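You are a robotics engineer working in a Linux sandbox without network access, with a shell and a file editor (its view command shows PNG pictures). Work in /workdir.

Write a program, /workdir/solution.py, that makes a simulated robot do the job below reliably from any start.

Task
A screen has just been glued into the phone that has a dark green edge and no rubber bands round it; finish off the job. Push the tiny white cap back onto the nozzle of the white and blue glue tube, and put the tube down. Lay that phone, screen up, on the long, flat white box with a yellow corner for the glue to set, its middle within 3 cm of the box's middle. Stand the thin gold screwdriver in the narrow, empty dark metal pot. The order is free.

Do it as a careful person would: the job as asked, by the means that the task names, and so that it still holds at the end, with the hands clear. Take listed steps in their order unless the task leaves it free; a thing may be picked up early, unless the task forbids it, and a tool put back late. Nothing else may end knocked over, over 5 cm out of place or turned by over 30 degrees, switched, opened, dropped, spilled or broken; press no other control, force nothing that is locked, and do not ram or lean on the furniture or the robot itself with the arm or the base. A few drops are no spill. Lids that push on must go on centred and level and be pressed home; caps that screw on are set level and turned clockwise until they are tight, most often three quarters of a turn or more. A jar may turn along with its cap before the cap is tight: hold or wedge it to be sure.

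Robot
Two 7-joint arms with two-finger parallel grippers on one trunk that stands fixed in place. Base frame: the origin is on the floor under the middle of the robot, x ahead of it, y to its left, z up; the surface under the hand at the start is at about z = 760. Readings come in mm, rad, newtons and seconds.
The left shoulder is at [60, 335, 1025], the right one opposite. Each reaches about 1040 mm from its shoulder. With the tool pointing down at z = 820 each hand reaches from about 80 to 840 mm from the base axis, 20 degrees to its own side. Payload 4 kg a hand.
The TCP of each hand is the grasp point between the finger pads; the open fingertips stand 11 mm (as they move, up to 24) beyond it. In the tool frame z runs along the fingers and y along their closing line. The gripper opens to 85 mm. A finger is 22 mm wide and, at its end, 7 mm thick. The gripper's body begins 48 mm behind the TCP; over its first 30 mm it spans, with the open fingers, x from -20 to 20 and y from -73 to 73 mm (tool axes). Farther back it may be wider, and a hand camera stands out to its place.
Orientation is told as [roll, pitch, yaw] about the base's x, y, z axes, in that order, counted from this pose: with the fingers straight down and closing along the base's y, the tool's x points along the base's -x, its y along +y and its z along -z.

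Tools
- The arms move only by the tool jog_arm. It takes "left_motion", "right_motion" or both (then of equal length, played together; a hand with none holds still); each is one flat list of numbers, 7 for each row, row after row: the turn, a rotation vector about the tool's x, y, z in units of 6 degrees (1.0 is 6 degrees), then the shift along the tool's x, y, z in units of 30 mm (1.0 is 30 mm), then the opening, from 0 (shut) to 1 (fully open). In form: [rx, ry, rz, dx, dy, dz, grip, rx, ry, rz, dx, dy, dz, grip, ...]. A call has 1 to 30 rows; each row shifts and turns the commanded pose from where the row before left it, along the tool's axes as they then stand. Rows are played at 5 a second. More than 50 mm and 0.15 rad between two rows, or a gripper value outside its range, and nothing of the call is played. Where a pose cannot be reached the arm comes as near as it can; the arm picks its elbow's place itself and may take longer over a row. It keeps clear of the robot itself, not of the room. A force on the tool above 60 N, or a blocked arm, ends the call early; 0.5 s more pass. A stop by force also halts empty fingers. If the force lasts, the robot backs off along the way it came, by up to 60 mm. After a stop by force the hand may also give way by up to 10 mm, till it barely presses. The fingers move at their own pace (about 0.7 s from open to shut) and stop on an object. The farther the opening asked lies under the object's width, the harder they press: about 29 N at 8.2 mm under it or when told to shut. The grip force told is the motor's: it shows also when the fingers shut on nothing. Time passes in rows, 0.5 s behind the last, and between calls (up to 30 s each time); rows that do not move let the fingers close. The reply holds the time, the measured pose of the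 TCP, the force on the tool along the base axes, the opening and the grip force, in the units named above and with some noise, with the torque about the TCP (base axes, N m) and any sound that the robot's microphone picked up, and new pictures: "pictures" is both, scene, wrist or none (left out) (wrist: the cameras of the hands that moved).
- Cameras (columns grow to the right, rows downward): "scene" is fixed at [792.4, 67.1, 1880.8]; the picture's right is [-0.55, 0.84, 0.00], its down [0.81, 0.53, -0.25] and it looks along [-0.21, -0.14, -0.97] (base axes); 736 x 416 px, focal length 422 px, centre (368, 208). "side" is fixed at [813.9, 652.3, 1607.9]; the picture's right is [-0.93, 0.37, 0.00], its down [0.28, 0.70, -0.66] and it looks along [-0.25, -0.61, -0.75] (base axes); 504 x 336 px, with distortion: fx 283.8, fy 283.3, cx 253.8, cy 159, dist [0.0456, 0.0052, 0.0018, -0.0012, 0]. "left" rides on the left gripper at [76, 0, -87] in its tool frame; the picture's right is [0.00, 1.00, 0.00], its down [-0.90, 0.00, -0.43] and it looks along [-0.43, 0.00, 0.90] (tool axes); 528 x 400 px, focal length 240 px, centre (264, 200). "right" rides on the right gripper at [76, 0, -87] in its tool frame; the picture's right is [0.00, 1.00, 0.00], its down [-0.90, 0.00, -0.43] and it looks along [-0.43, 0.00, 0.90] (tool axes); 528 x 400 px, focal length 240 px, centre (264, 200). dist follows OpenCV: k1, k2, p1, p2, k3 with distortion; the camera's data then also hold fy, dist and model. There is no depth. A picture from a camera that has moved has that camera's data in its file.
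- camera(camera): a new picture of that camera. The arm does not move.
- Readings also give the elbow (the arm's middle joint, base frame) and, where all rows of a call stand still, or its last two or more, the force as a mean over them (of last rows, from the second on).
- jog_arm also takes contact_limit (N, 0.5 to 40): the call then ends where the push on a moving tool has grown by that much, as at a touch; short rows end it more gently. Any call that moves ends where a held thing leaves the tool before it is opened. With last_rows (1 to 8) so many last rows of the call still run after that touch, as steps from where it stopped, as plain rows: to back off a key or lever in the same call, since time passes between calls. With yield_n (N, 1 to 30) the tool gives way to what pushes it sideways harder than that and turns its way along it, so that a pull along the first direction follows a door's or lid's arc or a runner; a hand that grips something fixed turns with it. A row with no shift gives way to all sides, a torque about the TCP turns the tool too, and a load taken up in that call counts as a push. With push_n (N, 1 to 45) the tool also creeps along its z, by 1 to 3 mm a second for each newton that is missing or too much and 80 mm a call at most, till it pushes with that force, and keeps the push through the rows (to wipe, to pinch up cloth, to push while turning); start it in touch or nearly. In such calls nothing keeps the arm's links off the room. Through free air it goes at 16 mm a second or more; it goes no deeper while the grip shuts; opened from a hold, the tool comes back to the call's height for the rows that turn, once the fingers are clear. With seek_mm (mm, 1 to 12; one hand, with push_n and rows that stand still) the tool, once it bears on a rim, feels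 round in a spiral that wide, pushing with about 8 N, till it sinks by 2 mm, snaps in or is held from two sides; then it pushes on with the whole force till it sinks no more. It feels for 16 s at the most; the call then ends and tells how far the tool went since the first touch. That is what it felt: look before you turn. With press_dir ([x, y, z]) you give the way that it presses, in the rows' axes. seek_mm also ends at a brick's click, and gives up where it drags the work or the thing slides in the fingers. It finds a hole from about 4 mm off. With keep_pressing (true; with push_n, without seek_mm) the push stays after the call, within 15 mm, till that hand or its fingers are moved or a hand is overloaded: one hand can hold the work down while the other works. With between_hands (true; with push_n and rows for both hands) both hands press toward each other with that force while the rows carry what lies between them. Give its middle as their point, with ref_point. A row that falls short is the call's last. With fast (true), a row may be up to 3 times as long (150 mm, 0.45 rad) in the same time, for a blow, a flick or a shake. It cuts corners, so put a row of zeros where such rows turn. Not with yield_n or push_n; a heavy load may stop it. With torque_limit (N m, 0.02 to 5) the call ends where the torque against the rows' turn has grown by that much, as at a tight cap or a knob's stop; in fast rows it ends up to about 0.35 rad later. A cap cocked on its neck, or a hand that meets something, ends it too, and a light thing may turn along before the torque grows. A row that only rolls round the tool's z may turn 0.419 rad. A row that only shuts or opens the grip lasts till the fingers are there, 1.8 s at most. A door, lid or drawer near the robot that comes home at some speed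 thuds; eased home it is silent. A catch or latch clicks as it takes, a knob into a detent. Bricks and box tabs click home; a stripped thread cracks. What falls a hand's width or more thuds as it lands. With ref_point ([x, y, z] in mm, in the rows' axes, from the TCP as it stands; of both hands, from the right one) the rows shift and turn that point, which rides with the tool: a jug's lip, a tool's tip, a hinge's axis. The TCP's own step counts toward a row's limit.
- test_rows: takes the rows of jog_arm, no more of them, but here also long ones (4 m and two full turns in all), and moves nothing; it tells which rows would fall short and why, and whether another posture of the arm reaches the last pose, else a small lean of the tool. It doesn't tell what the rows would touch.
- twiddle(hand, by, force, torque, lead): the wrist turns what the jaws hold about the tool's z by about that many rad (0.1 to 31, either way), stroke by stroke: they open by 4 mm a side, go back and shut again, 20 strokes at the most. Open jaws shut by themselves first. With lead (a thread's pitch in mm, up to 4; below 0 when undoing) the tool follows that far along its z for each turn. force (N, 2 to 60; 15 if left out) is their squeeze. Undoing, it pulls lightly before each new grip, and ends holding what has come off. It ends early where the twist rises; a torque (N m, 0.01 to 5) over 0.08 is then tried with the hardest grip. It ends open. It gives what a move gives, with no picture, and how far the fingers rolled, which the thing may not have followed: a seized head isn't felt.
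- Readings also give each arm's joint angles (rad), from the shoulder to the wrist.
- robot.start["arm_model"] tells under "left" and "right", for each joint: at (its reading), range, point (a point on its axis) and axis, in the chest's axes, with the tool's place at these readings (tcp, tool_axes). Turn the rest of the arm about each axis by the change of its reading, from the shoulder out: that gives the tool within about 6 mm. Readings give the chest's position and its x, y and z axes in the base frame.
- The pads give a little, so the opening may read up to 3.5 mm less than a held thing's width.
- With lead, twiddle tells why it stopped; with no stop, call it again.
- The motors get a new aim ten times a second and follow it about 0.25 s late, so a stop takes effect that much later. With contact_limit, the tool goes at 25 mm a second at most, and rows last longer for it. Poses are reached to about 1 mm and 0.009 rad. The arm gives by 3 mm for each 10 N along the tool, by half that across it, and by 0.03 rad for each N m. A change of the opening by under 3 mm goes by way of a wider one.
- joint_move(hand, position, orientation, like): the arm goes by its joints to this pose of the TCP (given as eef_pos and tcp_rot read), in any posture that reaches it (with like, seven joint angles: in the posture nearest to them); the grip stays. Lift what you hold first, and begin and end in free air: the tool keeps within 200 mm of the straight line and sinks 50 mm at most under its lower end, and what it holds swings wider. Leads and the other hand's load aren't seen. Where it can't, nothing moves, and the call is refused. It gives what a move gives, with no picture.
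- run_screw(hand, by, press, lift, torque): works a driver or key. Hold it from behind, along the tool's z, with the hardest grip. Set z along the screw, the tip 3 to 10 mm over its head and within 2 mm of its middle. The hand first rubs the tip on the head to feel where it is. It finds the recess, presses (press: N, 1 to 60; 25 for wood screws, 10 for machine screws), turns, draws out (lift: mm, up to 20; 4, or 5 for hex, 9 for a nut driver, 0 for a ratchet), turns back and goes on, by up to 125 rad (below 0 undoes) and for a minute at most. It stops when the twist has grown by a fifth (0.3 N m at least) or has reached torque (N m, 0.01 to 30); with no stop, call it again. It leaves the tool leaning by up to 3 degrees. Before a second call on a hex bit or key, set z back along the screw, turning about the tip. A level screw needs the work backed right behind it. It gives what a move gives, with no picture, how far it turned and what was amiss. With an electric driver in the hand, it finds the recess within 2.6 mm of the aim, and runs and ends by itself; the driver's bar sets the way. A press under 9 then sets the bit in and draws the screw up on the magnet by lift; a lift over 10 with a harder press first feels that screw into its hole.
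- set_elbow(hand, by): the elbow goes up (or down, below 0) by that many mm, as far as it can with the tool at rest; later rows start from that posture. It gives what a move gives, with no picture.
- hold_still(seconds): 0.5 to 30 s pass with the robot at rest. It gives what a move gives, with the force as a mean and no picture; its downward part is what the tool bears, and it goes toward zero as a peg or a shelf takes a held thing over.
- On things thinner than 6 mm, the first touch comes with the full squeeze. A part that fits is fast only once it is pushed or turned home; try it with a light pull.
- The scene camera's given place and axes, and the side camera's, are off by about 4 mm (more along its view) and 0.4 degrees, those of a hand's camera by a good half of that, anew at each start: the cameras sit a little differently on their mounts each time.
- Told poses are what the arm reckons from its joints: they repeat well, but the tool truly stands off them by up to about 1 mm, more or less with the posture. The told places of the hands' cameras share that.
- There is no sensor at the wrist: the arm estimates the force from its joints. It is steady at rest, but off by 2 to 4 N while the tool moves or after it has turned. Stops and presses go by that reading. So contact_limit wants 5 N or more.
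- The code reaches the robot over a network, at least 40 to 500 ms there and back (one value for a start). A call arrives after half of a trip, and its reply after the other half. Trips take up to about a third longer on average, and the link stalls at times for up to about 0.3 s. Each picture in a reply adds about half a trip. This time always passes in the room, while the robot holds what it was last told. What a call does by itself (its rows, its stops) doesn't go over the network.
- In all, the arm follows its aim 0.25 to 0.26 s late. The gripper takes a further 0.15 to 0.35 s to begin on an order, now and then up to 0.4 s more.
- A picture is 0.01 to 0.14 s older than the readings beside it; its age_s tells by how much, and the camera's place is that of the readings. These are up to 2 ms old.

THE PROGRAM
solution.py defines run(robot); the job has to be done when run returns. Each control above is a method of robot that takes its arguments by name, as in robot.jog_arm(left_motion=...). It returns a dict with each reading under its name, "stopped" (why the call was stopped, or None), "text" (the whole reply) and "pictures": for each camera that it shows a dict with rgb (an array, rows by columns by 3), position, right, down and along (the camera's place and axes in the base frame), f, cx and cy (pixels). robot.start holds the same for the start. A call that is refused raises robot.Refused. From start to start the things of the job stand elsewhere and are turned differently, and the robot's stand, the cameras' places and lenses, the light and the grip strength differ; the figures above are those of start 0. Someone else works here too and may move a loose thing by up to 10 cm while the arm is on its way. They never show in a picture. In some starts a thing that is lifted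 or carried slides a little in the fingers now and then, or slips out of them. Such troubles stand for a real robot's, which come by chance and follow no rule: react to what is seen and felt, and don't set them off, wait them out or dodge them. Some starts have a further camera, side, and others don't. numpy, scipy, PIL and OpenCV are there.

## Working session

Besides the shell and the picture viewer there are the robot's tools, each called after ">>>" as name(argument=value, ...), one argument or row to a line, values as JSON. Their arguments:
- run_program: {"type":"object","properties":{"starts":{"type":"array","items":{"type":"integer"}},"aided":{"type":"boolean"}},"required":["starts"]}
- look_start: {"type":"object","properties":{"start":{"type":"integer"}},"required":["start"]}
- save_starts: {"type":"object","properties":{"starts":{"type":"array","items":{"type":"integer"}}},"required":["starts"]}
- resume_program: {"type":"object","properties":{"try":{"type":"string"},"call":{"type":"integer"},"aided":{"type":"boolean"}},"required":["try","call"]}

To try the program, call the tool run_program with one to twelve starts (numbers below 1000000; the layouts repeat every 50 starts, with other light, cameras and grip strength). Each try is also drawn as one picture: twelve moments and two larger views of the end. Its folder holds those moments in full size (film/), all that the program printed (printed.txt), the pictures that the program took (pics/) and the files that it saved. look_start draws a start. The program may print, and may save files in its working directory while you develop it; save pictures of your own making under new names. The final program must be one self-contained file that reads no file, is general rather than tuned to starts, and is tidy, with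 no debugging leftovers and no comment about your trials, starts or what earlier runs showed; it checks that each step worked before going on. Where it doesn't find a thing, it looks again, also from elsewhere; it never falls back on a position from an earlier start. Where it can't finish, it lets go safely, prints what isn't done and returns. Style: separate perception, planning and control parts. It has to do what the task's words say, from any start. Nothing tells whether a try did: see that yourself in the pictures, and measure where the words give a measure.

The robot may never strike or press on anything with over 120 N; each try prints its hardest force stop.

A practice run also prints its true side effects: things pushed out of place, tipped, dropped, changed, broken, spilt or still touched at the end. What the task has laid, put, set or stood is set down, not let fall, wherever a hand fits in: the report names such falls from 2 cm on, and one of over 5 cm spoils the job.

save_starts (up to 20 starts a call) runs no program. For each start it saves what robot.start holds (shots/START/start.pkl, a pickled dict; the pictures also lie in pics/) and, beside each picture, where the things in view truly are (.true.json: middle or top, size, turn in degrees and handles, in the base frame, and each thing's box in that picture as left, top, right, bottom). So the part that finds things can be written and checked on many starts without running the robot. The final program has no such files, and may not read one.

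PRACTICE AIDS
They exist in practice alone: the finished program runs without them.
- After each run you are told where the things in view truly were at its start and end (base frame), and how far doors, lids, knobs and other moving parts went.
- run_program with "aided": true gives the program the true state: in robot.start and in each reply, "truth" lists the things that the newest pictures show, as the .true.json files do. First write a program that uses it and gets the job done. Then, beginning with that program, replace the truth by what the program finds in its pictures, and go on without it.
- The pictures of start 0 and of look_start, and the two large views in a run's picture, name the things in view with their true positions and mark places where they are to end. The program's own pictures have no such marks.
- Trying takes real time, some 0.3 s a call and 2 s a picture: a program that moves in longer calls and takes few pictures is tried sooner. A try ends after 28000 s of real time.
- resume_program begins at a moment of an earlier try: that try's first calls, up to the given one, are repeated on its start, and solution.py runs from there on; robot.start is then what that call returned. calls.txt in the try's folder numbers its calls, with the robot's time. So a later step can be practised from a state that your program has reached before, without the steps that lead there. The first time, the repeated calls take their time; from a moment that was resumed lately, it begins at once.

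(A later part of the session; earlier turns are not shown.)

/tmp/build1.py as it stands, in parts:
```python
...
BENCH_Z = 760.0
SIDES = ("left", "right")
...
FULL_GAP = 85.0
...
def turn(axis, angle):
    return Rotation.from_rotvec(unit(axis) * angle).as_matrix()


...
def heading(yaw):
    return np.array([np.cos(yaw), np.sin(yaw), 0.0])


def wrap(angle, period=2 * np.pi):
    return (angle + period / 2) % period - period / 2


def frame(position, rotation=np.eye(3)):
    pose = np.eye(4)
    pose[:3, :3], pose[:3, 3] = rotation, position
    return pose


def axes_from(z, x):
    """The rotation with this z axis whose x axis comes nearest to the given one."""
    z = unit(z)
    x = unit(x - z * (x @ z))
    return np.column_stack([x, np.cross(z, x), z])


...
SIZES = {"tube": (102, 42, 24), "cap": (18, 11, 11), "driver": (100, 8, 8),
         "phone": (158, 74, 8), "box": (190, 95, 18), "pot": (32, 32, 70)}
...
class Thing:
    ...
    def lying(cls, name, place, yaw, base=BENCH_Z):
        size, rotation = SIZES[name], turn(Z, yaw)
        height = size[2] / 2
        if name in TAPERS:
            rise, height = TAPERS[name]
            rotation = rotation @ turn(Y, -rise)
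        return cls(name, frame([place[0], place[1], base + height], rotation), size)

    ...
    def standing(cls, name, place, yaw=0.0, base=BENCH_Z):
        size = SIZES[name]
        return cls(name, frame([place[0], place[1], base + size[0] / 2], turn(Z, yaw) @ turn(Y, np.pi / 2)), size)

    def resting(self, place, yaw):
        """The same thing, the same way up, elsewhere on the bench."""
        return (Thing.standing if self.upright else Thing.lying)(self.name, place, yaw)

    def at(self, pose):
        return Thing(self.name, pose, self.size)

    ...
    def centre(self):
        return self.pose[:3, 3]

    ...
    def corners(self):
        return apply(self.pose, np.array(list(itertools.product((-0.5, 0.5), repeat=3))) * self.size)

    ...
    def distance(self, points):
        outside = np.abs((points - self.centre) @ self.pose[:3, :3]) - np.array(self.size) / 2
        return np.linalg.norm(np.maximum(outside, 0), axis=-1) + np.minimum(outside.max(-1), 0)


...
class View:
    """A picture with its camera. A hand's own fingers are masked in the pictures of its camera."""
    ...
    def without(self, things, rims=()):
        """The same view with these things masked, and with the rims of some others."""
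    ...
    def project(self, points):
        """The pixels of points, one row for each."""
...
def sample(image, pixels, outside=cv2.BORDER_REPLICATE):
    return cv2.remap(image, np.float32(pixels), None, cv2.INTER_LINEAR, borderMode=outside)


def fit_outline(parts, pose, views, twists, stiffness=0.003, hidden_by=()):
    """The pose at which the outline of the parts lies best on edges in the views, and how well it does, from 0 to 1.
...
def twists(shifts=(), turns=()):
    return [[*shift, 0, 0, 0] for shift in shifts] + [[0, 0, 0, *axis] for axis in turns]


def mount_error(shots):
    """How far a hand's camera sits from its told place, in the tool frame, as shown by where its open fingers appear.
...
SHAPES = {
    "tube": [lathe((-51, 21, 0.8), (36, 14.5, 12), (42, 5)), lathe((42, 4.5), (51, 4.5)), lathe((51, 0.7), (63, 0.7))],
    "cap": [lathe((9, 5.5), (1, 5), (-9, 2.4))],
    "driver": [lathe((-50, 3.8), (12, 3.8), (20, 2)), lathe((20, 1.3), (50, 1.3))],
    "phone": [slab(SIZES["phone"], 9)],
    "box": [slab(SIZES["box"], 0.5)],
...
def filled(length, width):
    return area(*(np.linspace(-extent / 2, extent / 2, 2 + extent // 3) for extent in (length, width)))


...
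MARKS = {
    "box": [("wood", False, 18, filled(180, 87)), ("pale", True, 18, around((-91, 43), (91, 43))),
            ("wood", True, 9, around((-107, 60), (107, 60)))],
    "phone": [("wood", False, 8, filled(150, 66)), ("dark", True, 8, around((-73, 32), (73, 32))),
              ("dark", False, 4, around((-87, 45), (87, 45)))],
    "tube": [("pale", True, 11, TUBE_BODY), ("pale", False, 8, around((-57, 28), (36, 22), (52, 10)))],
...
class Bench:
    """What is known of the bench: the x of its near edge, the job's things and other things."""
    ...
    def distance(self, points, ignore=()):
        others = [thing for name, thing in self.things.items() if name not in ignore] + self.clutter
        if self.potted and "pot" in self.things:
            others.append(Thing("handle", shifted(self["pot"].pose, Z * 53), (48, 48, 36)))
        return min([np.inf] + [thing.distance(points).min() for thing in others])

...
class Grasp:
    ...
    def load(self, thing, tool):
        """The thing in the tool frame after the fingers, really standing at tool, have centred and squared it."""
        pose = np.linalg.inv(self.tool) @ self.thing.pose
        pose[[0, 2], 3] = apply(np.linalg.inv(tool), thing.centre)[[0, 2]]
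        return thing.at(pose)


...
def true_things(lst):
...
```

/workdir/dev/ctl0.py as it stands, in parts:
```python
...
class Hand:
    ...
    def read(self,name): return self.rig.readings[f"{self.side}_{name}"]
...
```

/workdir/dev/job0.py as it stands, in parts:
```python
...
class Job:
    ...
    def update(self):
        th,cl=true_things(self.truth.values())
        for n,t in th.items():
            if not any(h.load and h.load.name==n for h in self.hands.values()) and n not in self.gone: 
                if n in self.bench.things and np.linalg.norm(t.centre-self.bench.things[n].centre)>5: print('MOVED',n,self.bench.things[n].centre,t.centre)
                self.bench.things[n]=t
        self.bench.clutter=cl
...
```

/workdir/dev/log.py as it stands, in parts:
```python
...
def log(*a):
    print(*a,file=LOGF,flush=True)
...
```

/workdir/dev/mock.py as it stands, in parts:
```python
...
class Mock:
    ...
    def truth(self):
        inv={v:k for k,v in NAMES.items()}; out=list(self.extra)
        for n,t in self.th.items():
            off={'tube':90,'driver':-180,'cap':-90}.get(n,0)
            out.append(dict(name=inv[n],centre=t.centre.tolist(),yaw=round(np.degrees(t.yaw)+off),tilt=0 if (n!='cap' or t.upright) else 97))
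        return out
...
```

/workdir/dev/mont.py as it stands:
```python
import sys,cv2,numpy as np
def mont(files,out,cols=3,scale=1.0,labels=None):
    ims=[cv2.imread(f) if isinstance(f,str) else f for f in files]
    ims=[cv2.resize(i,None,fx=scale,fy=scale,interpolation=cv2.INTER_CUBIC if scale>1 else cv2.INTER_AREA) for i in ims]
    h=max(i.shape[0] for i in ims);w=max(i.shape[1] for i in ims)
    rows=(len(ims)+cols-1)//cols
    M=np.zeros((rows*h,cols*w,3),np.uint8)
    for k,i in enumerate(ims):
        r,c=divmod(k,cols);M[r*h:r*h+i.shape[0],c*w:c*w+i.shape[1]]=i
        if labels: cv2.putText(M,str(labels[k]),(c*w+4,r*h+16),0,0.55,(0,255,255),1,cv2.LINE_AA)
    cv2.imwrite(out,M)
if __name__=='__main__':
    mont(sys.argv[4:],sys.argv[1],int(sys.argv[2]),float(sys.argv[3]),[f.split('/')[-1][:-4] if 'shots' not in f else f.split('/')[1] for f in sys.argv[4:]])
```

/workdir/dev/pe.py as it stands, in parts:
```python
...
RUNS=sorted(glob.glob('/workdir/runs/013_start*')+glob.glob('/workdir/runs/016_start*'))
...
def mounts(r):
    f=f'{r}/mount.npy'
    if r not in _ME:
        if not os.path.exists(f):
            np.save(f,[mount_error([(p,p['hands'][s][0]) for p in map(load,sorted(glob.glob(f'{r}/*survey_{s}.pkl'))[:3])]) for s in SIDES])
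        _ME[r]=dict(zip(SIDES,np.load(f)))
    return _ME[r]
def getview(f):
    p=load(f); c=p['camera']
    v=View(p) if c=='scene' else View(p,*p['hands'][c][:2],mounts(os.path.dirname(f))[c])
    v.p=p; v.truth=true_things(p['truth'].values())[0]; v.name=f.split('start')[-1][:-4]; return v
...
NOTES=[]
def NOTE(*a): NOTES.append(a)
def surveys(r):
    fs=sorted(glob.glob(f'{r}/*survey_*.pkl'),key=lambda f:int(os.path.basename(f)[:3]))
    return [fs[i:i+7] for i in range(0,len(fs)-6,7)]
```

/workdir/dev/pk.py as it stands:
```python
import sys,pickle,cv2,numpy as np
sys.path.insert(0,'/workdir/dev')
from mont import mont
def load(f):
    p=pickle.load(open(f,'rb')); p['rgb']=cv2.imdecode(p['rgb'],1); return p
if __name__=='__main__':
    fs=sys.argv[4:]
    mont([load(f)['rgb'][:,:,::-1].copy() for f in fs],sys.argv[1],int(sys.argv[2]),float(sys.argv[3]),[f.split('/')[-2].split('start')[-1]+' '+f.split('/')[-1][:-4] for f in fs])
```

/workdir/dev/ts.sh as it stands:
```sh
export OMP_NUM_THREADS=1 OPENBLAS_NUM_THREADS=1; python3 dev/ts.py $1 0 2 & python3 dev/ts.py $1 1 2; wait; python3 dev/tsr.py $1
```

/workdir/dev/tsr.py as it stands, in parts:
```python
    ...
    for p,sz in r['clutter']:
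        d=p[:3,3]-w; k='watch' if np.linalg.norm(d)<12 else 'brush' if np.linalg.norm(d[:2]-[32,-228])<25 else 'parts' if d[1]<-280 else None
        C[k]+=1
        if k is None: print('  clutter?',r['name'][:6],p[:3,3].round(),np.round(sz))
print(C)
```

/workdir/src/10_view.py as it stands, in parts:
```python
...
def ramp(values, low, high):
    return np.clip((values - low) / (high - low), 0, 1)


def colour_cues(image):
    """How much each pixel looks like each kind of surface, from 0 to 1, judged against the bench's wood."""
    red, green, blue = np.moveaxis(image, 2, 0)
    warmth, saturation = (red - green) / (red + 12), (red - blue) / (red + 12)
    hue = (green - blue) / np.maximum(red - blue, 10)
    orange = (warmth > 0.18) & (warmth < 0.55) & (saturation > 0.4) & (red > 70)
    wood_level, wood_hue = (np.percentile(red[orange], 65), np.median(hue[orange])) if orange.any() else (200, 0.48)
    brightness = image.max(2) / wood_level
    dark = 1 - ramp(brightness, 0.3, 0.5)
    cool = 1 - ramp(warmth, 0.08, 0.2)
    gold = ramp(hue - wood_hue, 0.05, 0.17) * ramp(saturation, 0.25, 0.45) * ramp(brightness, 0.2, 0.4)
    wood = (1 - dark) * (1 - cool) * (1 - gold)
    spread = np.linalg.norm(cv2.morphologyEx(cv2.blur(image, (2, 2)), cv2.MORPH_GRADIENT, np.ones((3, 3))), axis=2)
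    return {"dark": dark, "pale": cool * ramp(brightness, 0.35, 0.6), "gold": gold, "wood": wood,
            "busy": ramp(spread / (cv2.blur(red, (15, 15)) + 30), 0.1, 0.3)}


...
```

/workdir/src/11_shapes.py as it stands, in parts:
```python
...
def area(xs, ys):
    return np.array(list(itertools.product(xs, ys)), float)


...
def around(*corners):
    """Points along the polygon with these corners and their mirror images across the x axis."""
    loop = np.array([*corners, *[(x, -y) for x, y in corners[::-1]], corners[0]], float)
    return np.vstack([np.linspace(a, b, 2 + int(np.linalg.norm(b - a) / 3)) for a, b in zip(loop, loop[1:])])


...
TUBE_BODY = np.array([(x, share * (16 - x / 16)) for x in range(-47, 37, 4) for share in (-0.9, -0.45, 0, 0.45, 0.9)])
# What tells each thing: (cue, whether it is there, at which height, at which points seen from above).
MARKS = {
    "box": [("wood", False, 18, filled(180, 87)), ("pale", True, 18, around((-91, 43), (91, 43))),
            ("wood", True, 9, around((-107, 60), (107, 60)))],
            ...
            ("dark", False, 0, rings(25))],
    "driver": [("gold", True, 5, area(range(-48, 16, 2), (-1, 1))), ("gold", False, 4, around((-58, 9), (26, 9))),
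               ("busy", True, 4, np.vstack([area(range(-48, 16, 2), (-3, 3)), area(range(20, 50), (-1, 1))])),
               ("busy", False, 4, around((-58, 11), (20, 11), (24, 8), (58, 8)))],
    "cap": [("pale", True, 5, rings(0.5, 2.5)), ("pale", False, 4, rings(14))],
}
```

```bash
cd /workdir; cat > src/12_eyes.py <<'E'


class Chart:
    """The colour cues of several views, laid onto level planes over a part of the bench. Rows run along x."""

    STEP = 2.0

    def __init__(self, views, low, high, near_edge=None):
        self.views, self.layers = views, {}
        self.places = np.stack(np.meshgrid(*[np.arange(a, b, self.STEP) for a, b in zip(low, high)], indexing="ij"), -1)
        self.on_wood = np.ones(self.places.shape[:2], bool)
        if near_edge:
            self.on_wood = np.abs(self.places[..., 0] - near_edge - Bench.DEPTH / 2) < Bench.DEPTH / 2 - 2

    def readings(self, cue, height):
        """What each view shows of a cue, and how much it counts. Beyond the wood, only gold means anything."""
        points = np.dstack([self.places, np.full(self.on_wood.shape, BENCH_Z + height)])
        values, weights = [], []
        for view in self.views:
            pixels = view.project(points).reshape(self.places.shape)
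            nearness = (100 / np.linalg.norm(points - view.position, axis=2)) ** 3
            values.append(sample(view.cues[cue], pixels))
            weights.append(nearness * sample(view.open, pixels, cv2.BORDER_CONSTANT) * (self.on_wood | (cue == "gold")))
        return np.array(values), np.array(weights)

    def layer(self, cue, height):
        """The mean of a cue over the views, and where it is known."""
        if (cue, height) not in self.layers:
            values, weights = self.readings(cue, height)
            mean = (values * weights).sum(0) / np.maximum(weights.sum(0), 1e-9)
            self.layers[cue, height] = np.float32(mean), np.float32(weights.any(0))
        return self.layers[cue, height]

    def match(self, marks, yaw, base):
        """How well the marks agree with the views at each place, from 0 to 1."""
        shares = []
        for cue, present, height, points in marks:
            cells = np.rint(points @ turn(Z, yaw)[:2, :2].T / self.STEP).astype(int)
            half = np.abs(cells).max(0)
            kernel = np.zeros(2 * half + 1, np.float32)
            np.add.at(kernel, tuple((cells + half).T), 1 / len(cells))
            value, known = self.layer(cue, base + height)
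            agreeing, seen = (cv2.filter2D(image, -1, kernel, borderType=cv2.BORDER_CONSTANT)
                              for image in (value if present else known - value, known))
            shares.append((agreeing + (0.0 if present else 0.02)) / (seen + 0.04))
        return (np.mean(shares, 0) + np.min(shares, 0)) / 2

    def candidates(self, name, yaws, base=0.0, bias=0.0):
        """The places, apart from each other, where a thing's marks agree best, as (place, yaw, agreement)."""
        scores = np.array([self.match(MARKS[name], yaw, base) for yaw in yaws])
        best = (scores.max(0) + bias) * self.on_wood
        while True:
            row, column = np.unravel_index(best.argmax(), best.shape)
            yield self.places[row, column], yaws[scores[:, row, column].argmax()], best[row, column]
            best[np.linalg.norm(self.places - self.places[row, column], axis=2) < SIZES[name][0] / 4 + 12] = 0

    def patches(self, cue, present, least_length):
        """Boxes round the patches where all views agree on a cue, which they do not on glare."""
        values, weights = self.readings(cue, 5)
        counted = weights > 0.2 * weights.max(0)
        agreed = (((values if present else 1 - values) > 0.45) | ~counted).all(0) & counted.any(0)
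        labels, count = ndimage.label(cv2.morphologyEx(np.uint8(agreed), cv2.MORPH_OPEN, np.ones((2, 2), np.uint8)))
        for label in range(1, count + 1):
            centre, (length, width), angle = cv2.minAreaRect(np.float32(self.places[labels == label]))
            if max(length, width) > least_length and min(length, width) > 6:
                height = 12 if min(length, width) < 50 else 30
                yield Thing("clutter", frame([*centre, BENCH_Z + height / 2], turn(Z, np.radians(angle))),
                            (length + 7, width + 7, height))


def settled(thing, support, margin):
    """A thing that rests on the bench, raised and tilted as far as it overlaps a support that is grown by a margin."""
    points = filled(*((2, 2) if thing.name == "cap" else thing.size[:2])) @ turn(Z, thing.yaw)[:2, :2].T
    over = support.distance(np.insert(points + thing.centre[:2], 2, support.centre[2], 1)) < margin
    if not over.any():
        return thing
    heights = over * (support.corners()[:, 2].max() - BENCH_Z)
    rise, *slope = optimize.linprog([1, 0, 0], -np.insert(points, 0, 1, 1), -heights, bounds=(None, None)).x
    tilt = axes_from([-slope[0], -slope[1], 1], X)
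    return thing.at(frame(thing.centre + Z * rise, tilt @ thing.pose[:3, :3]))


def refined(thing, views):
    """The thing, slid and turned a little so that its outline fits the views, and how well it then does."""
    reach = float(np.clip(thing.size[0] / 12, 5, 12))
    turns = [] if thing.name == "pot" or thing.upright else [Z * min(0.5, 1.6 * reach / thing.size[0])]
    pose, quality = fit_outline(SHAPES[thing.name], thing.pose, views, twists([X * reach, Y * reach], turns))
    return thing.at(pose), quality


def postures(name, place, yaw):
    """The ways in which a thing may rest on the bench where its marks were found."""
    if name == "cap":
        return [Thing.standing(name, place)] + [Thing.lying(name, place, k * np.pi / 4) for k in range(8)]
    reversed_by = {"tube": [10], "driver": [34]}.get(name, [])
    return [Thing.lying(name, place, yaw)] + [Thing.lying(name, place - back * heading(yaw)[:2], yaw + np.pi)
                                              for back in reversed_by]


def cue_at(views, cue, points):
    """The mean of a cue over those of the points that are in sight."""
    total, seen = 0.0, 1e-6
    for view in views:
        pixels = view.project(points)[None]
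        weights = sample(view.open, pixels, cv2.BORDER_CONSTANT)
        total, seen = total + (weights * sample(view.cues[cue], pixels)).sum(), seen + weights.sum()
    return total / seen


class Eyes:
    """Finds the things in pictures and keeps the Bench up to date with what a survey shows."""

    # The yaws, in degrees, at which each thing is looked for.
    YAWS = {"box": range(0, 180, 5), "phone": range(0, 180, 5), "tube": range(0, 360, 8), "pot": [0],
            "driver": range(0, 360, 4), "cap": [0]}
    # The least agreement of its marks, and the least quality of its outline, at which a thing counts as seen.
    LEAST = {"box": (0.6, 0.2), "phone": (0.6, 0.2), "tube": (0.6, 0.2), "pot": (0.6, 0.15),
             "driver": (0.4, 0.08), "cap": (0.4, 0.15)}
    # What each thing may have come to lie on.
    SUPPORTS = {"phone": "box", "tube": "phone", "driver": "phone", "cap": "phone"}

    def __init__(self, bench):
        self.bench = bench
        self.mount_errors = {}

    def view(self, side, picture, tool, gap=FULL_GAP):
        return View(picture, tool, gap, self.mount_errors[side])

    def find_near_edge(self, views):
        chart = Chart(views, (350, -300), (1100, 300))
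        wood, known = chart.layer("wood", 0)
        profile = (2 * wood - known).sum(1) / np.maximum(known.sum(1), 50)
        band = np.ones(15)
        template = np.concatenate([-band, band, np.full(int(Bench.DEPTH / 2) - 2 * len(band), 0.2), band, -band])
        self.bench.near_edge = chart.places[np.correlate(profile, template).argmax() + len(band), 0, 0] - 1

    def search(self, name, chart, yaws, support=None):
        """The thing where it fits best, or None."""
        best, most = None, 0.0
        for place, yaw, agreement in itertools.islice(chart.candidates(name, np.radians(yaws)), 6 if name == "cap" else 3):
            for flat in postures(name, place, yaw) if agreement > self.LEAST[name][0] else ():
                fits = [refined(flat, chart.views)]
                if support and (raised := settled(flat, support, 5)).raised:
                    for margin in (2, 0.5):
                        raised = refined(raised, chart.views)[0]
                        raised = settled(flat.resting(raised.centre, raised.yaw), support, margin)
                    fits.append(refined(raised, chart.views))
                for thing, quality in fits:
                    NOTE(name, thing, agreement, quality)
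                    if quality > self.LEAST[name][1] and agreement ** 2 * quality > most:
                        best, most = thing, agreement ** 2 * quality
        return best

    def survey(self, shots):
        """Finds everything anew. The shots of each side are pictures, with the poses of the wide open hand."""
        for side in shots.keys() - self.mount_errors.keys():
            self.mount_errors[side] = mount_error(shots[side])
        views = [self.view(side, *shot) for side in shots for shot in shots[side]]
        self.find_near_edge(views)
        bench, things = self.bench, {}

        def chart_of_the_rest(hidden=(), support=None):
            known = [thing for thing in [*things.values(), *hidden] if thing is not support]
            return Chart([view.without(known, [support] if support else []) for view in views],
                         (bench.near_edge - 50, -670), (bench.near_edge + Bench.DEPTH + 50, 670), bench.near_edge)

        for name, yaws in self.YAWS.items():
            hidden = list(chart_of_the_rest().patches("pale", True, 36)) if name == "cap" else []
            support = things.get(self.SUPPORTS.get(name))
            if thing := self.search(name, chart_of_the_rest(hidden, support), yaws, support):
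                things[name] = thing
        bench.things, bench.clutter = things, list(chart_of_the_rest().patches("wood", False, 24))

    def find_again(self, thing, views):
        """The thing as it now lies if that is about where it was, else None."""
        reach, middle = thing.size[0] / 2, thing.centre[:2]
        chart = Chart(views, middle - 2 * reach - 20, middle + 2 * reach + 20, self.bench.near_edge)
        away = np.linalg.norm(chart.places - middle, axis=2)
        base = thing.centre[2] - thing.resting(middle, 0).centre[2]
        place, _, agreement = next(chart.candidates(thing.name, thing.yaw + np.radians([0, -6, 6]), base,
                                                    np.where(away < reach, -0.002 * away, -1)))
        found, quality = refined(thing, views)
        NOTE(thing.name, found, agreement, quality, np.linalg.norm(place - middle))
        return found
E
cat > dev/ts.py <<'E'
"""survey test: python3 dev/ts.py first|all part nparts [gain]"""
exec(open('/workdir/dev/pe.py').read())
cv2.setNumThreads(1)
mode,part,n=sys.argv[1],int(sys.argv[2]),int(sys.argv[3]); gain=float(sys.argv[4]) if len(sys.argv)>4 else 1
S=[s for r in RUNS for s in (surveys(r)[:1] if mode=='first' else surveys(r)[1:])]
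res=[]
for fs in S[part::n]:
    NOTES.clear(); t0=time.time(); eyes,ps=do_survey(fs,gain); e2=Eyes(Bench()); e2.find_near_edge([View(ps[0])])
    res.append(dict(name=fs[0].split('start')[-1][:6],things={k:t.pose for k,t in eyes.bench.things.items()},truth={k:t.pose for k,t in true_things(ps[-1]['truth'].values())[0].items()},raw=ps[-1]['truth'],
        notes=[(a,t.pose,g,q) for a,t,g,q,*_ in NOTES],edge=eyes.bench.near_edge-e2.bench.near_edge,dt=time.time()-t0,capped=eyes.bench.capped,potted=eyes.bench.potted,clutter=[(c.pose,c.size) for c in eyes.bench.clutter]))
pickle.dump(res,open(f'/tmp/ts_{mode}_{part}.pkl','wb'))
E
cat >> dev/pe.py <<'E'
def do_survey(fs,gain=1):
    ps=[load(f) for f in fs]; eyes=Eyes(Bench())
    for p in ps: p['rgb']=np.uint8((p['rgb']*np.float32(gain)).clip(0,255))
    if gain==1: eyes.mount_errors=dict(mounts(os.path.dirname(fs[0])))
    eyes.survey({s:[(p,p['hands'][s][0]) for p in ps if p['camera']==s] for s in SIDES}); return eyes,ps
E
echo 'export OMP_NUM_THREADS=1 OPENBLAS_NUM_THREADS=1; rm -f /tmp/ts_$1_*; python3 dev/ts.py $1 0 2 $2 & python3 dev/ts.py $1 1 2 $2; wait; python3 dev/tsr.py $1' > dev/ts.sh
sed -i "s/(round(float(g),2)/(round(float(g),2)/" dev/tsr.py
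time sh dev/ts.sh first
```

```text
24 surveys; time 8.1 edge [-4, -2, 0, 4, 6, 8, 12]
tube 24 err [ 1.   0.3  0.  -0.4] [1.2 1.  0.  0.4] true min/med [0.88 0.37] [0.94 0.43] false [(0.85, 0.19, '15/000', [811, -656, 768]), (0.83, 0.21, '18/000', [758, -655, 768])]
cap 23 err [0.2 0.3 0.  0. ] [0.8 0.9 0.  0. ] true min/med [0.62 0.27] [0.8  0.36] false [(0.72, 0.33, '7/000_', [608, -321, 765]), (0.68, 0.38, '17/000', [658, -321, 765])]
    BAD 1 20/000 [ -19. -120.   -4.] 0 up01
driver 23 err [ 0.6 -0.2  0.   0.2] [1.1 1.7 0.  1.1] true min/med [0.52 0.18] [0.68 0.23] false [(0.54, 0.19, '24/000', [858, -525, 764]), (0.65, 0.2, '34/000', [877, -214, 764])]
    BAD 1 20/000 [ -7. -32.   0.] -177 up00
phone 24 err [ 0.2  0.1  0.  -0.1] [1.  1.  0.  0.1] true min/med [0.76 0.35] [0.95 0.47] false [(0.74, 0.31, '8/000_', [796, 335, 764]), (0.79, 0.31, '23/000', [891, 72, 764])]
box 23 err [0.8 0.1 0.  0.2] [1.2 0.7 0.  0.3] true min/med [0.92 0.29] [0.95 0.41] false [(0.78, 0.25, '2/000_', [853, 449, 769]), (0.78, 0.27, '4/000_', [788, 380, 769])]
    BAD 1 13/000 [4. 3. 0.] 0 up00
pot 24 err [ 0.6 -0.5  0.   0. ] [1.3 1.  0.  0. ] true min/med [0.73 0.26] [0.85 0.35] false [(0.6, 0.22, '12/000', [620, -377, 795]), (0.62, 0.22, '6/000_', [617, -376, 795])]
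  clutter? 23/000 [ 769. -592.  775.] [101. 236.  30.]
  clutter? 13/000 [ 717. -592.  775.] [102. 237.  30.]
  clutter? 7/000_ [529. 487. 766.] [133.  19.  12.]
  clutter? 7/000_ [538. 642. 766.] [59. 25. 12.]
  clutter? 7/000_ [563. 426. 766.] [95. 39. 12.]
  clutter? 7/000_ [564. 361. 766.] [45. 21. 12.]
  clutter? 7/000_ [575. 641. 766.] [33. 19. 12.]
  clutter? 7/000_ [601. 365. 766.] [120.  30.  12.]
  clutter? 18/000 [ 718. -592.  775.] [103. 237.  30.]
Counter({'watch': 24, 'brush': 21, 'parts': 16, None: 9})
real	1m38.911s
user	3m13.094s
sys	0m1.323s
```

```bash
cd /workdir; python3 - <<'E'
f='src/10_view.py'; s=open(f).read()
s=s.replace('''    warmth, saturation = (red - green) / (red + 12), (red - blue) / (red + 12)
    hue = (green - blue) / np.maximum(red - blue, 10)
''','''    # Where the red channel is at its limit, pale yellow is overexposed wood.
    burnt = ramp(red, 242, 252) * ramp(blue / (green + 1), 0.35, 0.45)
    red = red + burnt * np.maximum(2 * green - blue - red, 0)
    warmth, saturation = (red - green) / (red + 12), (red - blue) / (red + 12)
    hue = (green - blue) / np.maximum(red - blue, 10)
''')
open(f,'w').write(s)
f='src/12_eyes.py'; s=open(f).read()
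s=s.replace('''            hidden = list(chart_of_the_rest().patches("pale", True, 36)) if name == "cap" else []
''','''            hidden = []
            if name == "cap":
                rest = chart_of_the_rest()
                hidden = [*rest.patches("pale", True, 36), *rest.patches("wood", False, 28)]
''')
open(f,'w').write(s)
f='dev/tsr.py'; s=open(f).read()
s=s.replace("if k is None: print('  clutter?',r['name'][:6],p[:3,3].round(),np.round(sz))","if k is None: print(r['name'][:6],p[:2,3].round().astype(int),np.round(sz[:2]).astype(int),end='; ')").replace("d[1]<-280","d[1]<-240")
open(f,'w').write(s)
E
sh dev/ts.sh first; sh dev/ts.sh first 1.3
```

```text
24 surveys; time 7.8 edge [-4, -2, 0, 4, 6, 8, 12]
tube 24 err [ 1.   0.3  0.  -0.4] [1.2 1.  0.  0.4] true min/med [0.92 0.37] [0.94 0.43] false [(0.85, 0.19, '15/000', [811, -656, 768]), (0.83, 0.21, '18/000', [758, -655, 768])]
cap 24 err [0.1 0.3 0.  0. ] [0.8 0.9 0.  0. ] true min/med [0.62 0.27] [0.8  0.36] false [(0.73, 0.23, '23/000', [829, -49, 765]), (0.69, 0.27, '7/000_', [719, -234, 765])]
driver 22 err [ 0.7 -0.3  0.   0.2] [1.  1.8 0.  1.1] true min/med [0.52 0.18] [0.68 0.22] false [(0.62, 0.15, '7/000_', [789, -185, 764]), (0.65, 0.2, '34/000', [877, -214, 764])]
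    BAD 2 20/000 [ -7. -32.   0.] -177 up00; 7/000_ [7. 7. 0.] -0 up00
phone 24 err [ 0.2  0.   0.  -0.1] [1.  1.  0.  0.1] true min/med [0.76 0.35] [0.95 0.47] false [(0.74, 0.31, '8/000_', [796, 335, 764]), (0.79, 0.31, '23/000', [891, 72, 764])]
box 23 err [0.8 0.1 0.  0.1] [1.3 0.8 0.  0.3] true min/med [0.84 0.29] [0.93 0.39] false [(0.76, 0.24, '10/000', [763, 307, 769]), (0.76, 0.26, '4/000_', [791, 381, 769])]
    BAD 1 13/000 [4. 4. 0.] 0 up00
pot 24 err [ 0.6 -0.5  0.   0. ] [1.3 1.  0.  0. ] true min/med [0.75 0.26] [0.85 0.35] false [(0.6, 0.22, '12/000', [620, -377, 795]), (0.62, 0.22, '6/000_', [617, -376, 795])]
Counter({'watch': 24, 'brush': 21, 'parts': 19})
24 surveys; time 8.1 edge [-4, -2, 0, 2, 4, 6, 8, 12]
tube 24 err [ 1.1  0.4  0.  -0.5] [1.2 1.  0.  0.5] true min/med [0.89 0.29] [0.93 0.41] false [(0.85, 0.2, '15/000', [811, -656, 768]), (0.83, 0.21, '18/000', [759, -654, 768])]
cap 24 err [0.2 0.3 0.  0. ] [0.8 0.8 0.  0. ] true min/med [0.68 0.28] [0.83 0.36] false [(0.85, 0.17, '14/000', [760, 40, 765]), (0.76, 0.22, '7/000_', [515, 501, 765])]
driver 18 err [0.7 0.5 0.  0.4] [1. 2. 0. 1.] true min/med [0.41 0.17] [0.62 0.23] false [(0.48, 0.39, '14/000', [838, -316, 764]), (0.65, 0.28, '7/000_', [789, -280, 764])]
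    BAD 6 8/000_ [231. 577.   0.] 164 up00; 20/000 [139. 159.   6.] 12 up00; 14/000 [ 229. -406.    0.] -158 up00; 7/000_ [ 36. -67.   0.] -122 up00; 9/000_ [ 45. 759.   0.] 17 up00; 12/000 [-8. -5.  0.] -1 up00
phone 24 err [ 0.2  0.   0.  -0. ] [1.1 1.  0.  0.1] true min/med [0.75 0.36] [0.95 0.48] false [(0.74, 0.32, '8/000_', [796, 335, 764]), (0.79, 0.32, '23/000', [891, 72, 764])]
box 23 err [0.9 0.1 0.  0.2] [1.3 0.8 0.  0.4] true min/med [0.87 0.28] [0.93 0.38] false [(0.77, 0.22, '2/000_', [861, 451, 769]), (0.78, 0.25, '4/000_', [789, 381, 769])]
    BAD 1 13/000 [4. 3. 0.] 0 up00
pot 24 err [ 0.6 -0.5  0.   0. ] [1.3 1.  0.  0. ] true min/med [0.73 0.26] [0.84 0.36] false [(0.6, 0.23, '12/000', [620, -378, 795]), (0.62, 0.23, '6/000_', [618, -376, 795])]
11/000 [756 646] [38 19]; 11/000 [790 643] [42 57]; 23/000 [805 649] [33 27]; 23/000 [844 645] [40 55]; 17/000 [640 380] [40 13]; 7/000_ [ 655 -512] [270 322]; 7/000_ [ 538 -464] [68 22]; 7/000_ [ 584 -461] [44 49]; 7/000_ [701 640] [47 31]; 7/000_ [738 640] [45 58]; 9/000_ [785 645] [28 46]; Counter({'watch': 24, 'brush': 21, 'parts': 20, None: 11})
```

```bash
cd /workdir; cat > /tmp/v4.py <<'E'
exec(open('/workdir/dev/pe.py').read())
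ims=[];L=[]
for r in RUNS:
    s=int(r.split('start')[-1])
    if s not in (7,20,8,14,9,12,34,24,23,11,5,15): continue
    vs=[getview(f) for f in surveys(r)[0][1:]]; t=vs[-1].truth['driver']
    vs.sort(key=lambda v:np.linalg.norm(v.position-t.centre))
    for v in vs[:2]:
        c=v.project(t.centre)[0]; im=cv2.getRectSubPix(v.p['rgb'][:,:,::-1].copy(),(100,76),(float(c[0]),float(c[1])))
        ims.append(cv2.resize(im,None,fx=3,fy=3,interpolation=cv2.INTER_CUBIC)); L.append(v.name[:6])
mont(ims,'/tmp/a.png',6,1,L)
E
python3 /tmp/v4.py
```

```text
(no output)
```

View /tmp/a.png

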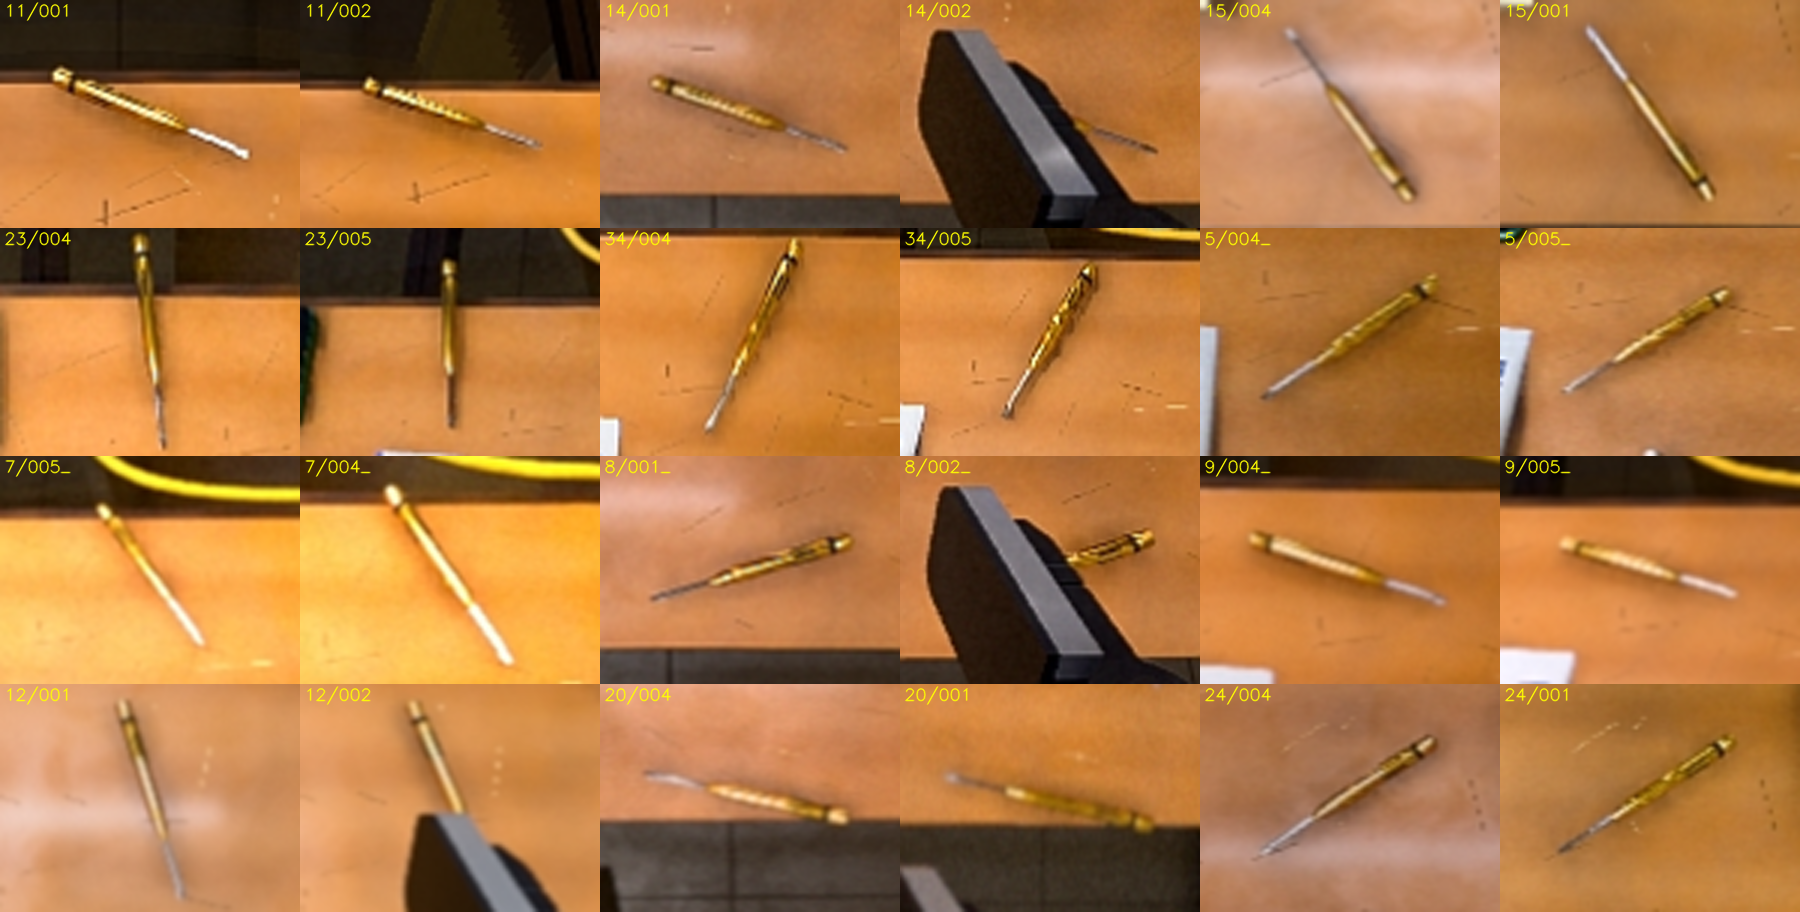

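```bash
cd /workdir; cat > /tmp/v5.py <<'E'
exec(open('/workdir/dev/pe.py').read())
def local(image):
    ground=np.float32(cv2.medianBlur(np.uint8(image),25))
    d=np.log((image+15)/(ground+15)); r,g,b=np.moveaxis(d,2,0)
    return dict(rg=ramp(g-r,0.02,0.1),gb=ramp(g-b,0.05,0.25),bg=ramp(b-g,0.08,0.3),odd=ramp(np.sqrt((g-r)**2*6+(g-b)**2*.7+g**2),0.12,0.3))
ims=[];L=[]
for r in RUNS:
    s=int(r.split('start')[-1])
    if s not in (7,20,8,14,9,12): continue
    vs=[getview(f) for f in surveys(r)[0][1:]]; t=vs[-1].truth['driver']
    for gain in (1,1.3):
        ws=[]
        for v in vs:
            p=dict(v.p); p['rgb']=np.uint8((p['rgb']*np.float32(gain)).clip(0,255)); w=View(p,v.tool,v.gap,mounts(r)[p['camera']]); w.cues.update(local(w.image)); ws.append(w)
        ch=Chart(ws,t.centre[:2]-65,t.centre[:2]+65)
        for c in ('gold','busy','rg','gb','bg','odd'):
            ims.append(cv2.cvtColor(cv2.resize(np.uint8(ch.layer(c,4)[0][::-1,::-1]*255),None,fx=2.4,fy=2.4),cv2.COLOR_GRAY2BGR)); L.append(f'{s} {gain} {c}')
mont(ims,'/tmp/a.png',12,1,L)
E
python3 /tmp/v5.py
```

```text
(no output)
```

View /tmp/a.png

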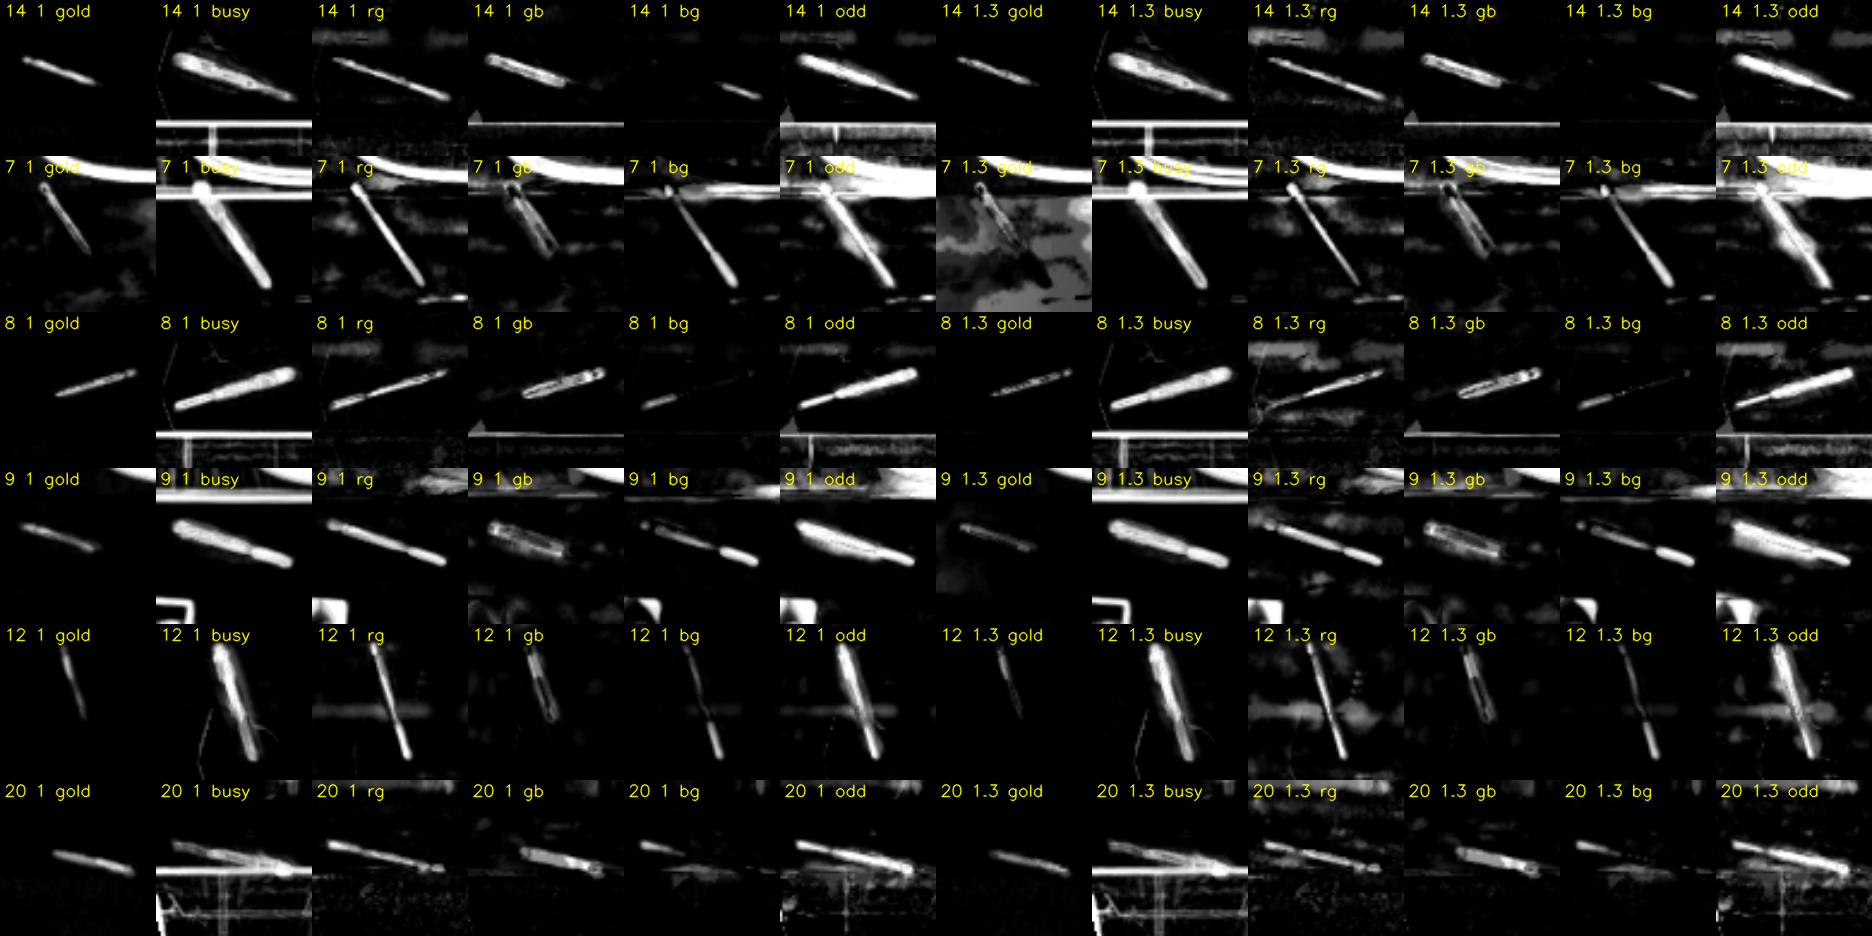

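```bash
cd /workdir; python3 - <<'E'
f='src/10_view.py'; s=open(f).read()
s=s.replace('''    spread = np.linalg.norm(cv2.morphologyEx(cv2.blur(image, (2, 2)), cv2.MORPH_GRADIENT, np.ones((3, 3))), axis=2)
    return {"dark": dark, "pale": cool * ramp(brightness, 0.35, 0.6), "gold": gold, "wood": wood,
            "busy": ramp(spread / (cv2.blur(red, (15, 15)) + 30), 0.1, 0.3)}
''','''    # Thin metal shows by how its colour differs from that of the wood right around it.
    ground = cv2.blur(image * wood[..., None], (41, 41)) / (cv2.blur(wood, (41, 41))[..., None] + 1e-3)
    redder, greener, bluer = np.moveaxis(np.log((image + 15) / (ground + 15)), 2, 0)
    return {"dark": dark, "pale": cool * ramp(brightness, 0.35, 0.6), "gold": gold, "wood": wood,
            "metal": ramp(greener - redder, 0.02, 0.08), "brass": ramp(greener - bluer, 0.04, 0.18),
            "steel": ramp(bluer - greener, 0.06, 0.22)}
''')
open(f,'w').write(s)
f='src/11_shapes.py'; s=open(f).read()
a=s.index('    "driver": [("gold"'); b=s.index('    "cap": [("pale"')
s=s[:a]+'''    "driver": [("metal", True, 5, area(range(-48, 49), [0])), ("metal", False, 4, around((-57, 8), (57, 8))),
               ("brass", True, 4, area(range(-46, 16), (-2.5, 0, 2.5))), ("brass", False, 4, around((-58, 13), (30, 13))),
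               ("steel", True, 4, area(range(23, 48), [0]))],
'''+s[b:]
s=s.replace('''# What tells each thing: (cue, whether it is there, at which height, at which points seen from above).
''','''# What tells each thing: (cue, whether it is there, at which height, at which points seen from above).
# Some of the first mark has to be in sight.
''')
open(f,'w').write(s)
f='src/12_eyes.py'; s=open(f).read()
s=s.replace('''(agreeing + (0.0 if present else 0.02)) / (seen + 0.04)''','''(agreeing + (0.025 if shares else 0.0)) / (seen + 0.04)''')
s=s.replace('''how much it counts. Beyond the wood, only gold means anything."""''','''how much that counts. Beyond the wood it counts for nothing."""''').replace('''(self.on_wood | (cue == "gold"))''','self.on_wood')
open(f,'w').write(s)
E
cat > dev/td.py <<'E'
"""driver margins: td.py part"""
exec(open('/workdir/dev/pe.py').read())
cv2.setNumThreads(1)
for r in RUNS[int(sys.argv[1])::2]:
    vs=[getview(f) for f in surveys(r)[0][1:]]; T=vs[-1].truth; t=T['driver']; ne=vs[-1].p['near_edge']-8; out=[]
    for gain in (0.75,1,1.3):
        ws=[]
        for v in vs:
            p=dict(v.p); p['rgb']=np.uint8((p['rgb']*np.float32(gain)).clip(0,255)); ws.append(View(p,v.tool,v.gap,mounts(r)[p['camera']]).without([T[k] for k in('box','phone','tube','pot')]))
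        ch=Chart(ws,(ne-50,-670),(ne+322,670),ne); yaws=np.radians(range(0,360,4))
        S=np.array([ch.match(MARKS['driver'],y,0) for y in yaws])*ch.on_wood; d=np.linalg.norm(ch.places-t.centre[:2],axis=2); dy=np.abs(wrap(yaws-t.yaw))
        F=S.max(0)*(d>70); k=np.unravel_index(F.argmax(),F.shape); G=S[dy<0.3].max(0)*(d<30); g=np.unravel_index(G.argmax(),G.shape)
        out.append(f"{G.max():.2f}({d[g]:.0f}) {S[dy>2][:,d<70].max():.2f} {F.max():.2f}@{int(ch.places[k][0]-ne)},{int(ch.places[k][1])}".ljust(28))
    print(r.split('start')[-1].ljust(3),*out)
E
export OMP_NUM_THREADS=1 OPENBLAS_NUM_THREADS=1; python3 dev/td.py 0 > /tmp/o0 & python3 dev/td.py 1 > /tmp/o1; wait; cat /tmp/o0 /tmp/o1
```

```text
11  0.69(2) 0.64 0.67@134,-94    0.69(2) 0.65 0.68@134,-94    0.68(2) 0.64 0.65@122,-670  
15  0.67(1) 0.59 0.65@124,-670   0.68(1) 0.60 0.66@124,-670   0.67(1) 0.59 0.66@124,-670  
23  0.75(2) 0.70 0.70@116,504    0.74(2) 0.70 0.69@188,466    0.58(1) 0.55 0.71@116,504   
34  0.75(5) 0.70 0.70@114,54     0.75(5) 0.70 0.70@114,54     0.74(5) 0.69 0.66@122,-670  
5   0.80(0) 0.42 0.66@124,-666   0.80(0) 0.44 0.66@124,-666   0.80(0) 0.44 0.67@124,-666  
8   0.70(3) 0.35 0.63@124,-668   0.71(3) 0.35 0.63@124,-668   0.65(3) 0.38 0.64@242,-612  
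10  0.71(3) 0.66 0.70@134,-150   0.72(3) 0.67 0.70@134,-150   0.72(3) 0.66 0.69@132,-150  
13  0.76(1) 0.41 0.65@134,-100   0.76(2) 0.43 0.68@134,-94    0.74(1) 0.48 0.65@120,-670  
17  0.62(2) 0.48 0.69@4,276      0.62(2) 0.50 0.69@4,276      0.62(2) 0.50 0.69@92,268    
19  0.76(1) 0.68 0.65@122,-670   0.75(1) 0.68 0.65@122,-670   0.71(21) 0.67 0.67@118,346  
20  0.75(4) 0.71 0.70@134,-100   0.75(6) 0.71 0.69@134,-100   0.70(1) 0.69 0.69@126,326   
24  0.75(2) 0.51 0.72@126,196    0.75(2) 0.51 0.72@126,196    0.76(2) 0.51 0.72@126,196   
14  0.78(2) 0.35 0.70@154,390    0.78(2) 0.36 0.70@154,390    0.77(2) 0.39 0.69@154,390   
21  0.65(4) 0.48 0.64@114,-670   0.66(4) 0.48 0.65@162,356    0.61(0) 0.46 0.65@162,356   
27  0.77(1) 0.39 0.68@262,350    0.77(1) 0.40 0.68@262,350    0.76(1) 0.46 0.67@266,352   
4   0.72(2) 0.44 0.66@134,-100   0.74(2) 0.44 0.66@122,-670   0.63(0) 0.40 0.66@122,-670  
7   0.68(23) 0.63 0.65@124,-664  0.69(27) 0.64 0.65@124,-664  0.68(26) 0.62 0.63@122,-658 
9   0.65(1) 0.44 0.69@262,512    0.67(1) 0.44 0.70@134,-96    0.67(1) 0.44 0.66@134,-460  
12  0.55(4) 0.40 0.69@224,206    0.56(4) 0.40 0.69@224,206    0.54(4) 0.39 0.66@152,-670  
16  0.80(4) 0.51 0.66@136,-46    0.80(4) 0.54 0.66@136,-46    0.79(4) 0.55 0.64@246,-618  
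18  0.76(1) 0.43 0.72@216,446    0.76(1) 0.44 0.72@216,446    0.67(1) 0.53 0.72@216,446   
2   0.73(3) 0.41 0.67@134,-100   0.73(3) 0.42 0.67@134,-94    0.62(3) 0.47 0.66@122,-670  
22  0.71(6) 0.36 0.70@196,364    0.72(6) 0.37 0.70@196,364    0.72(4) 0.38 0.70@196,364   
6   0.79(1) 0.48 0.68@212,34     0.79(1) 0.48 0.68@212,34     0.77(1) 0.50 0.69@110,270   
```

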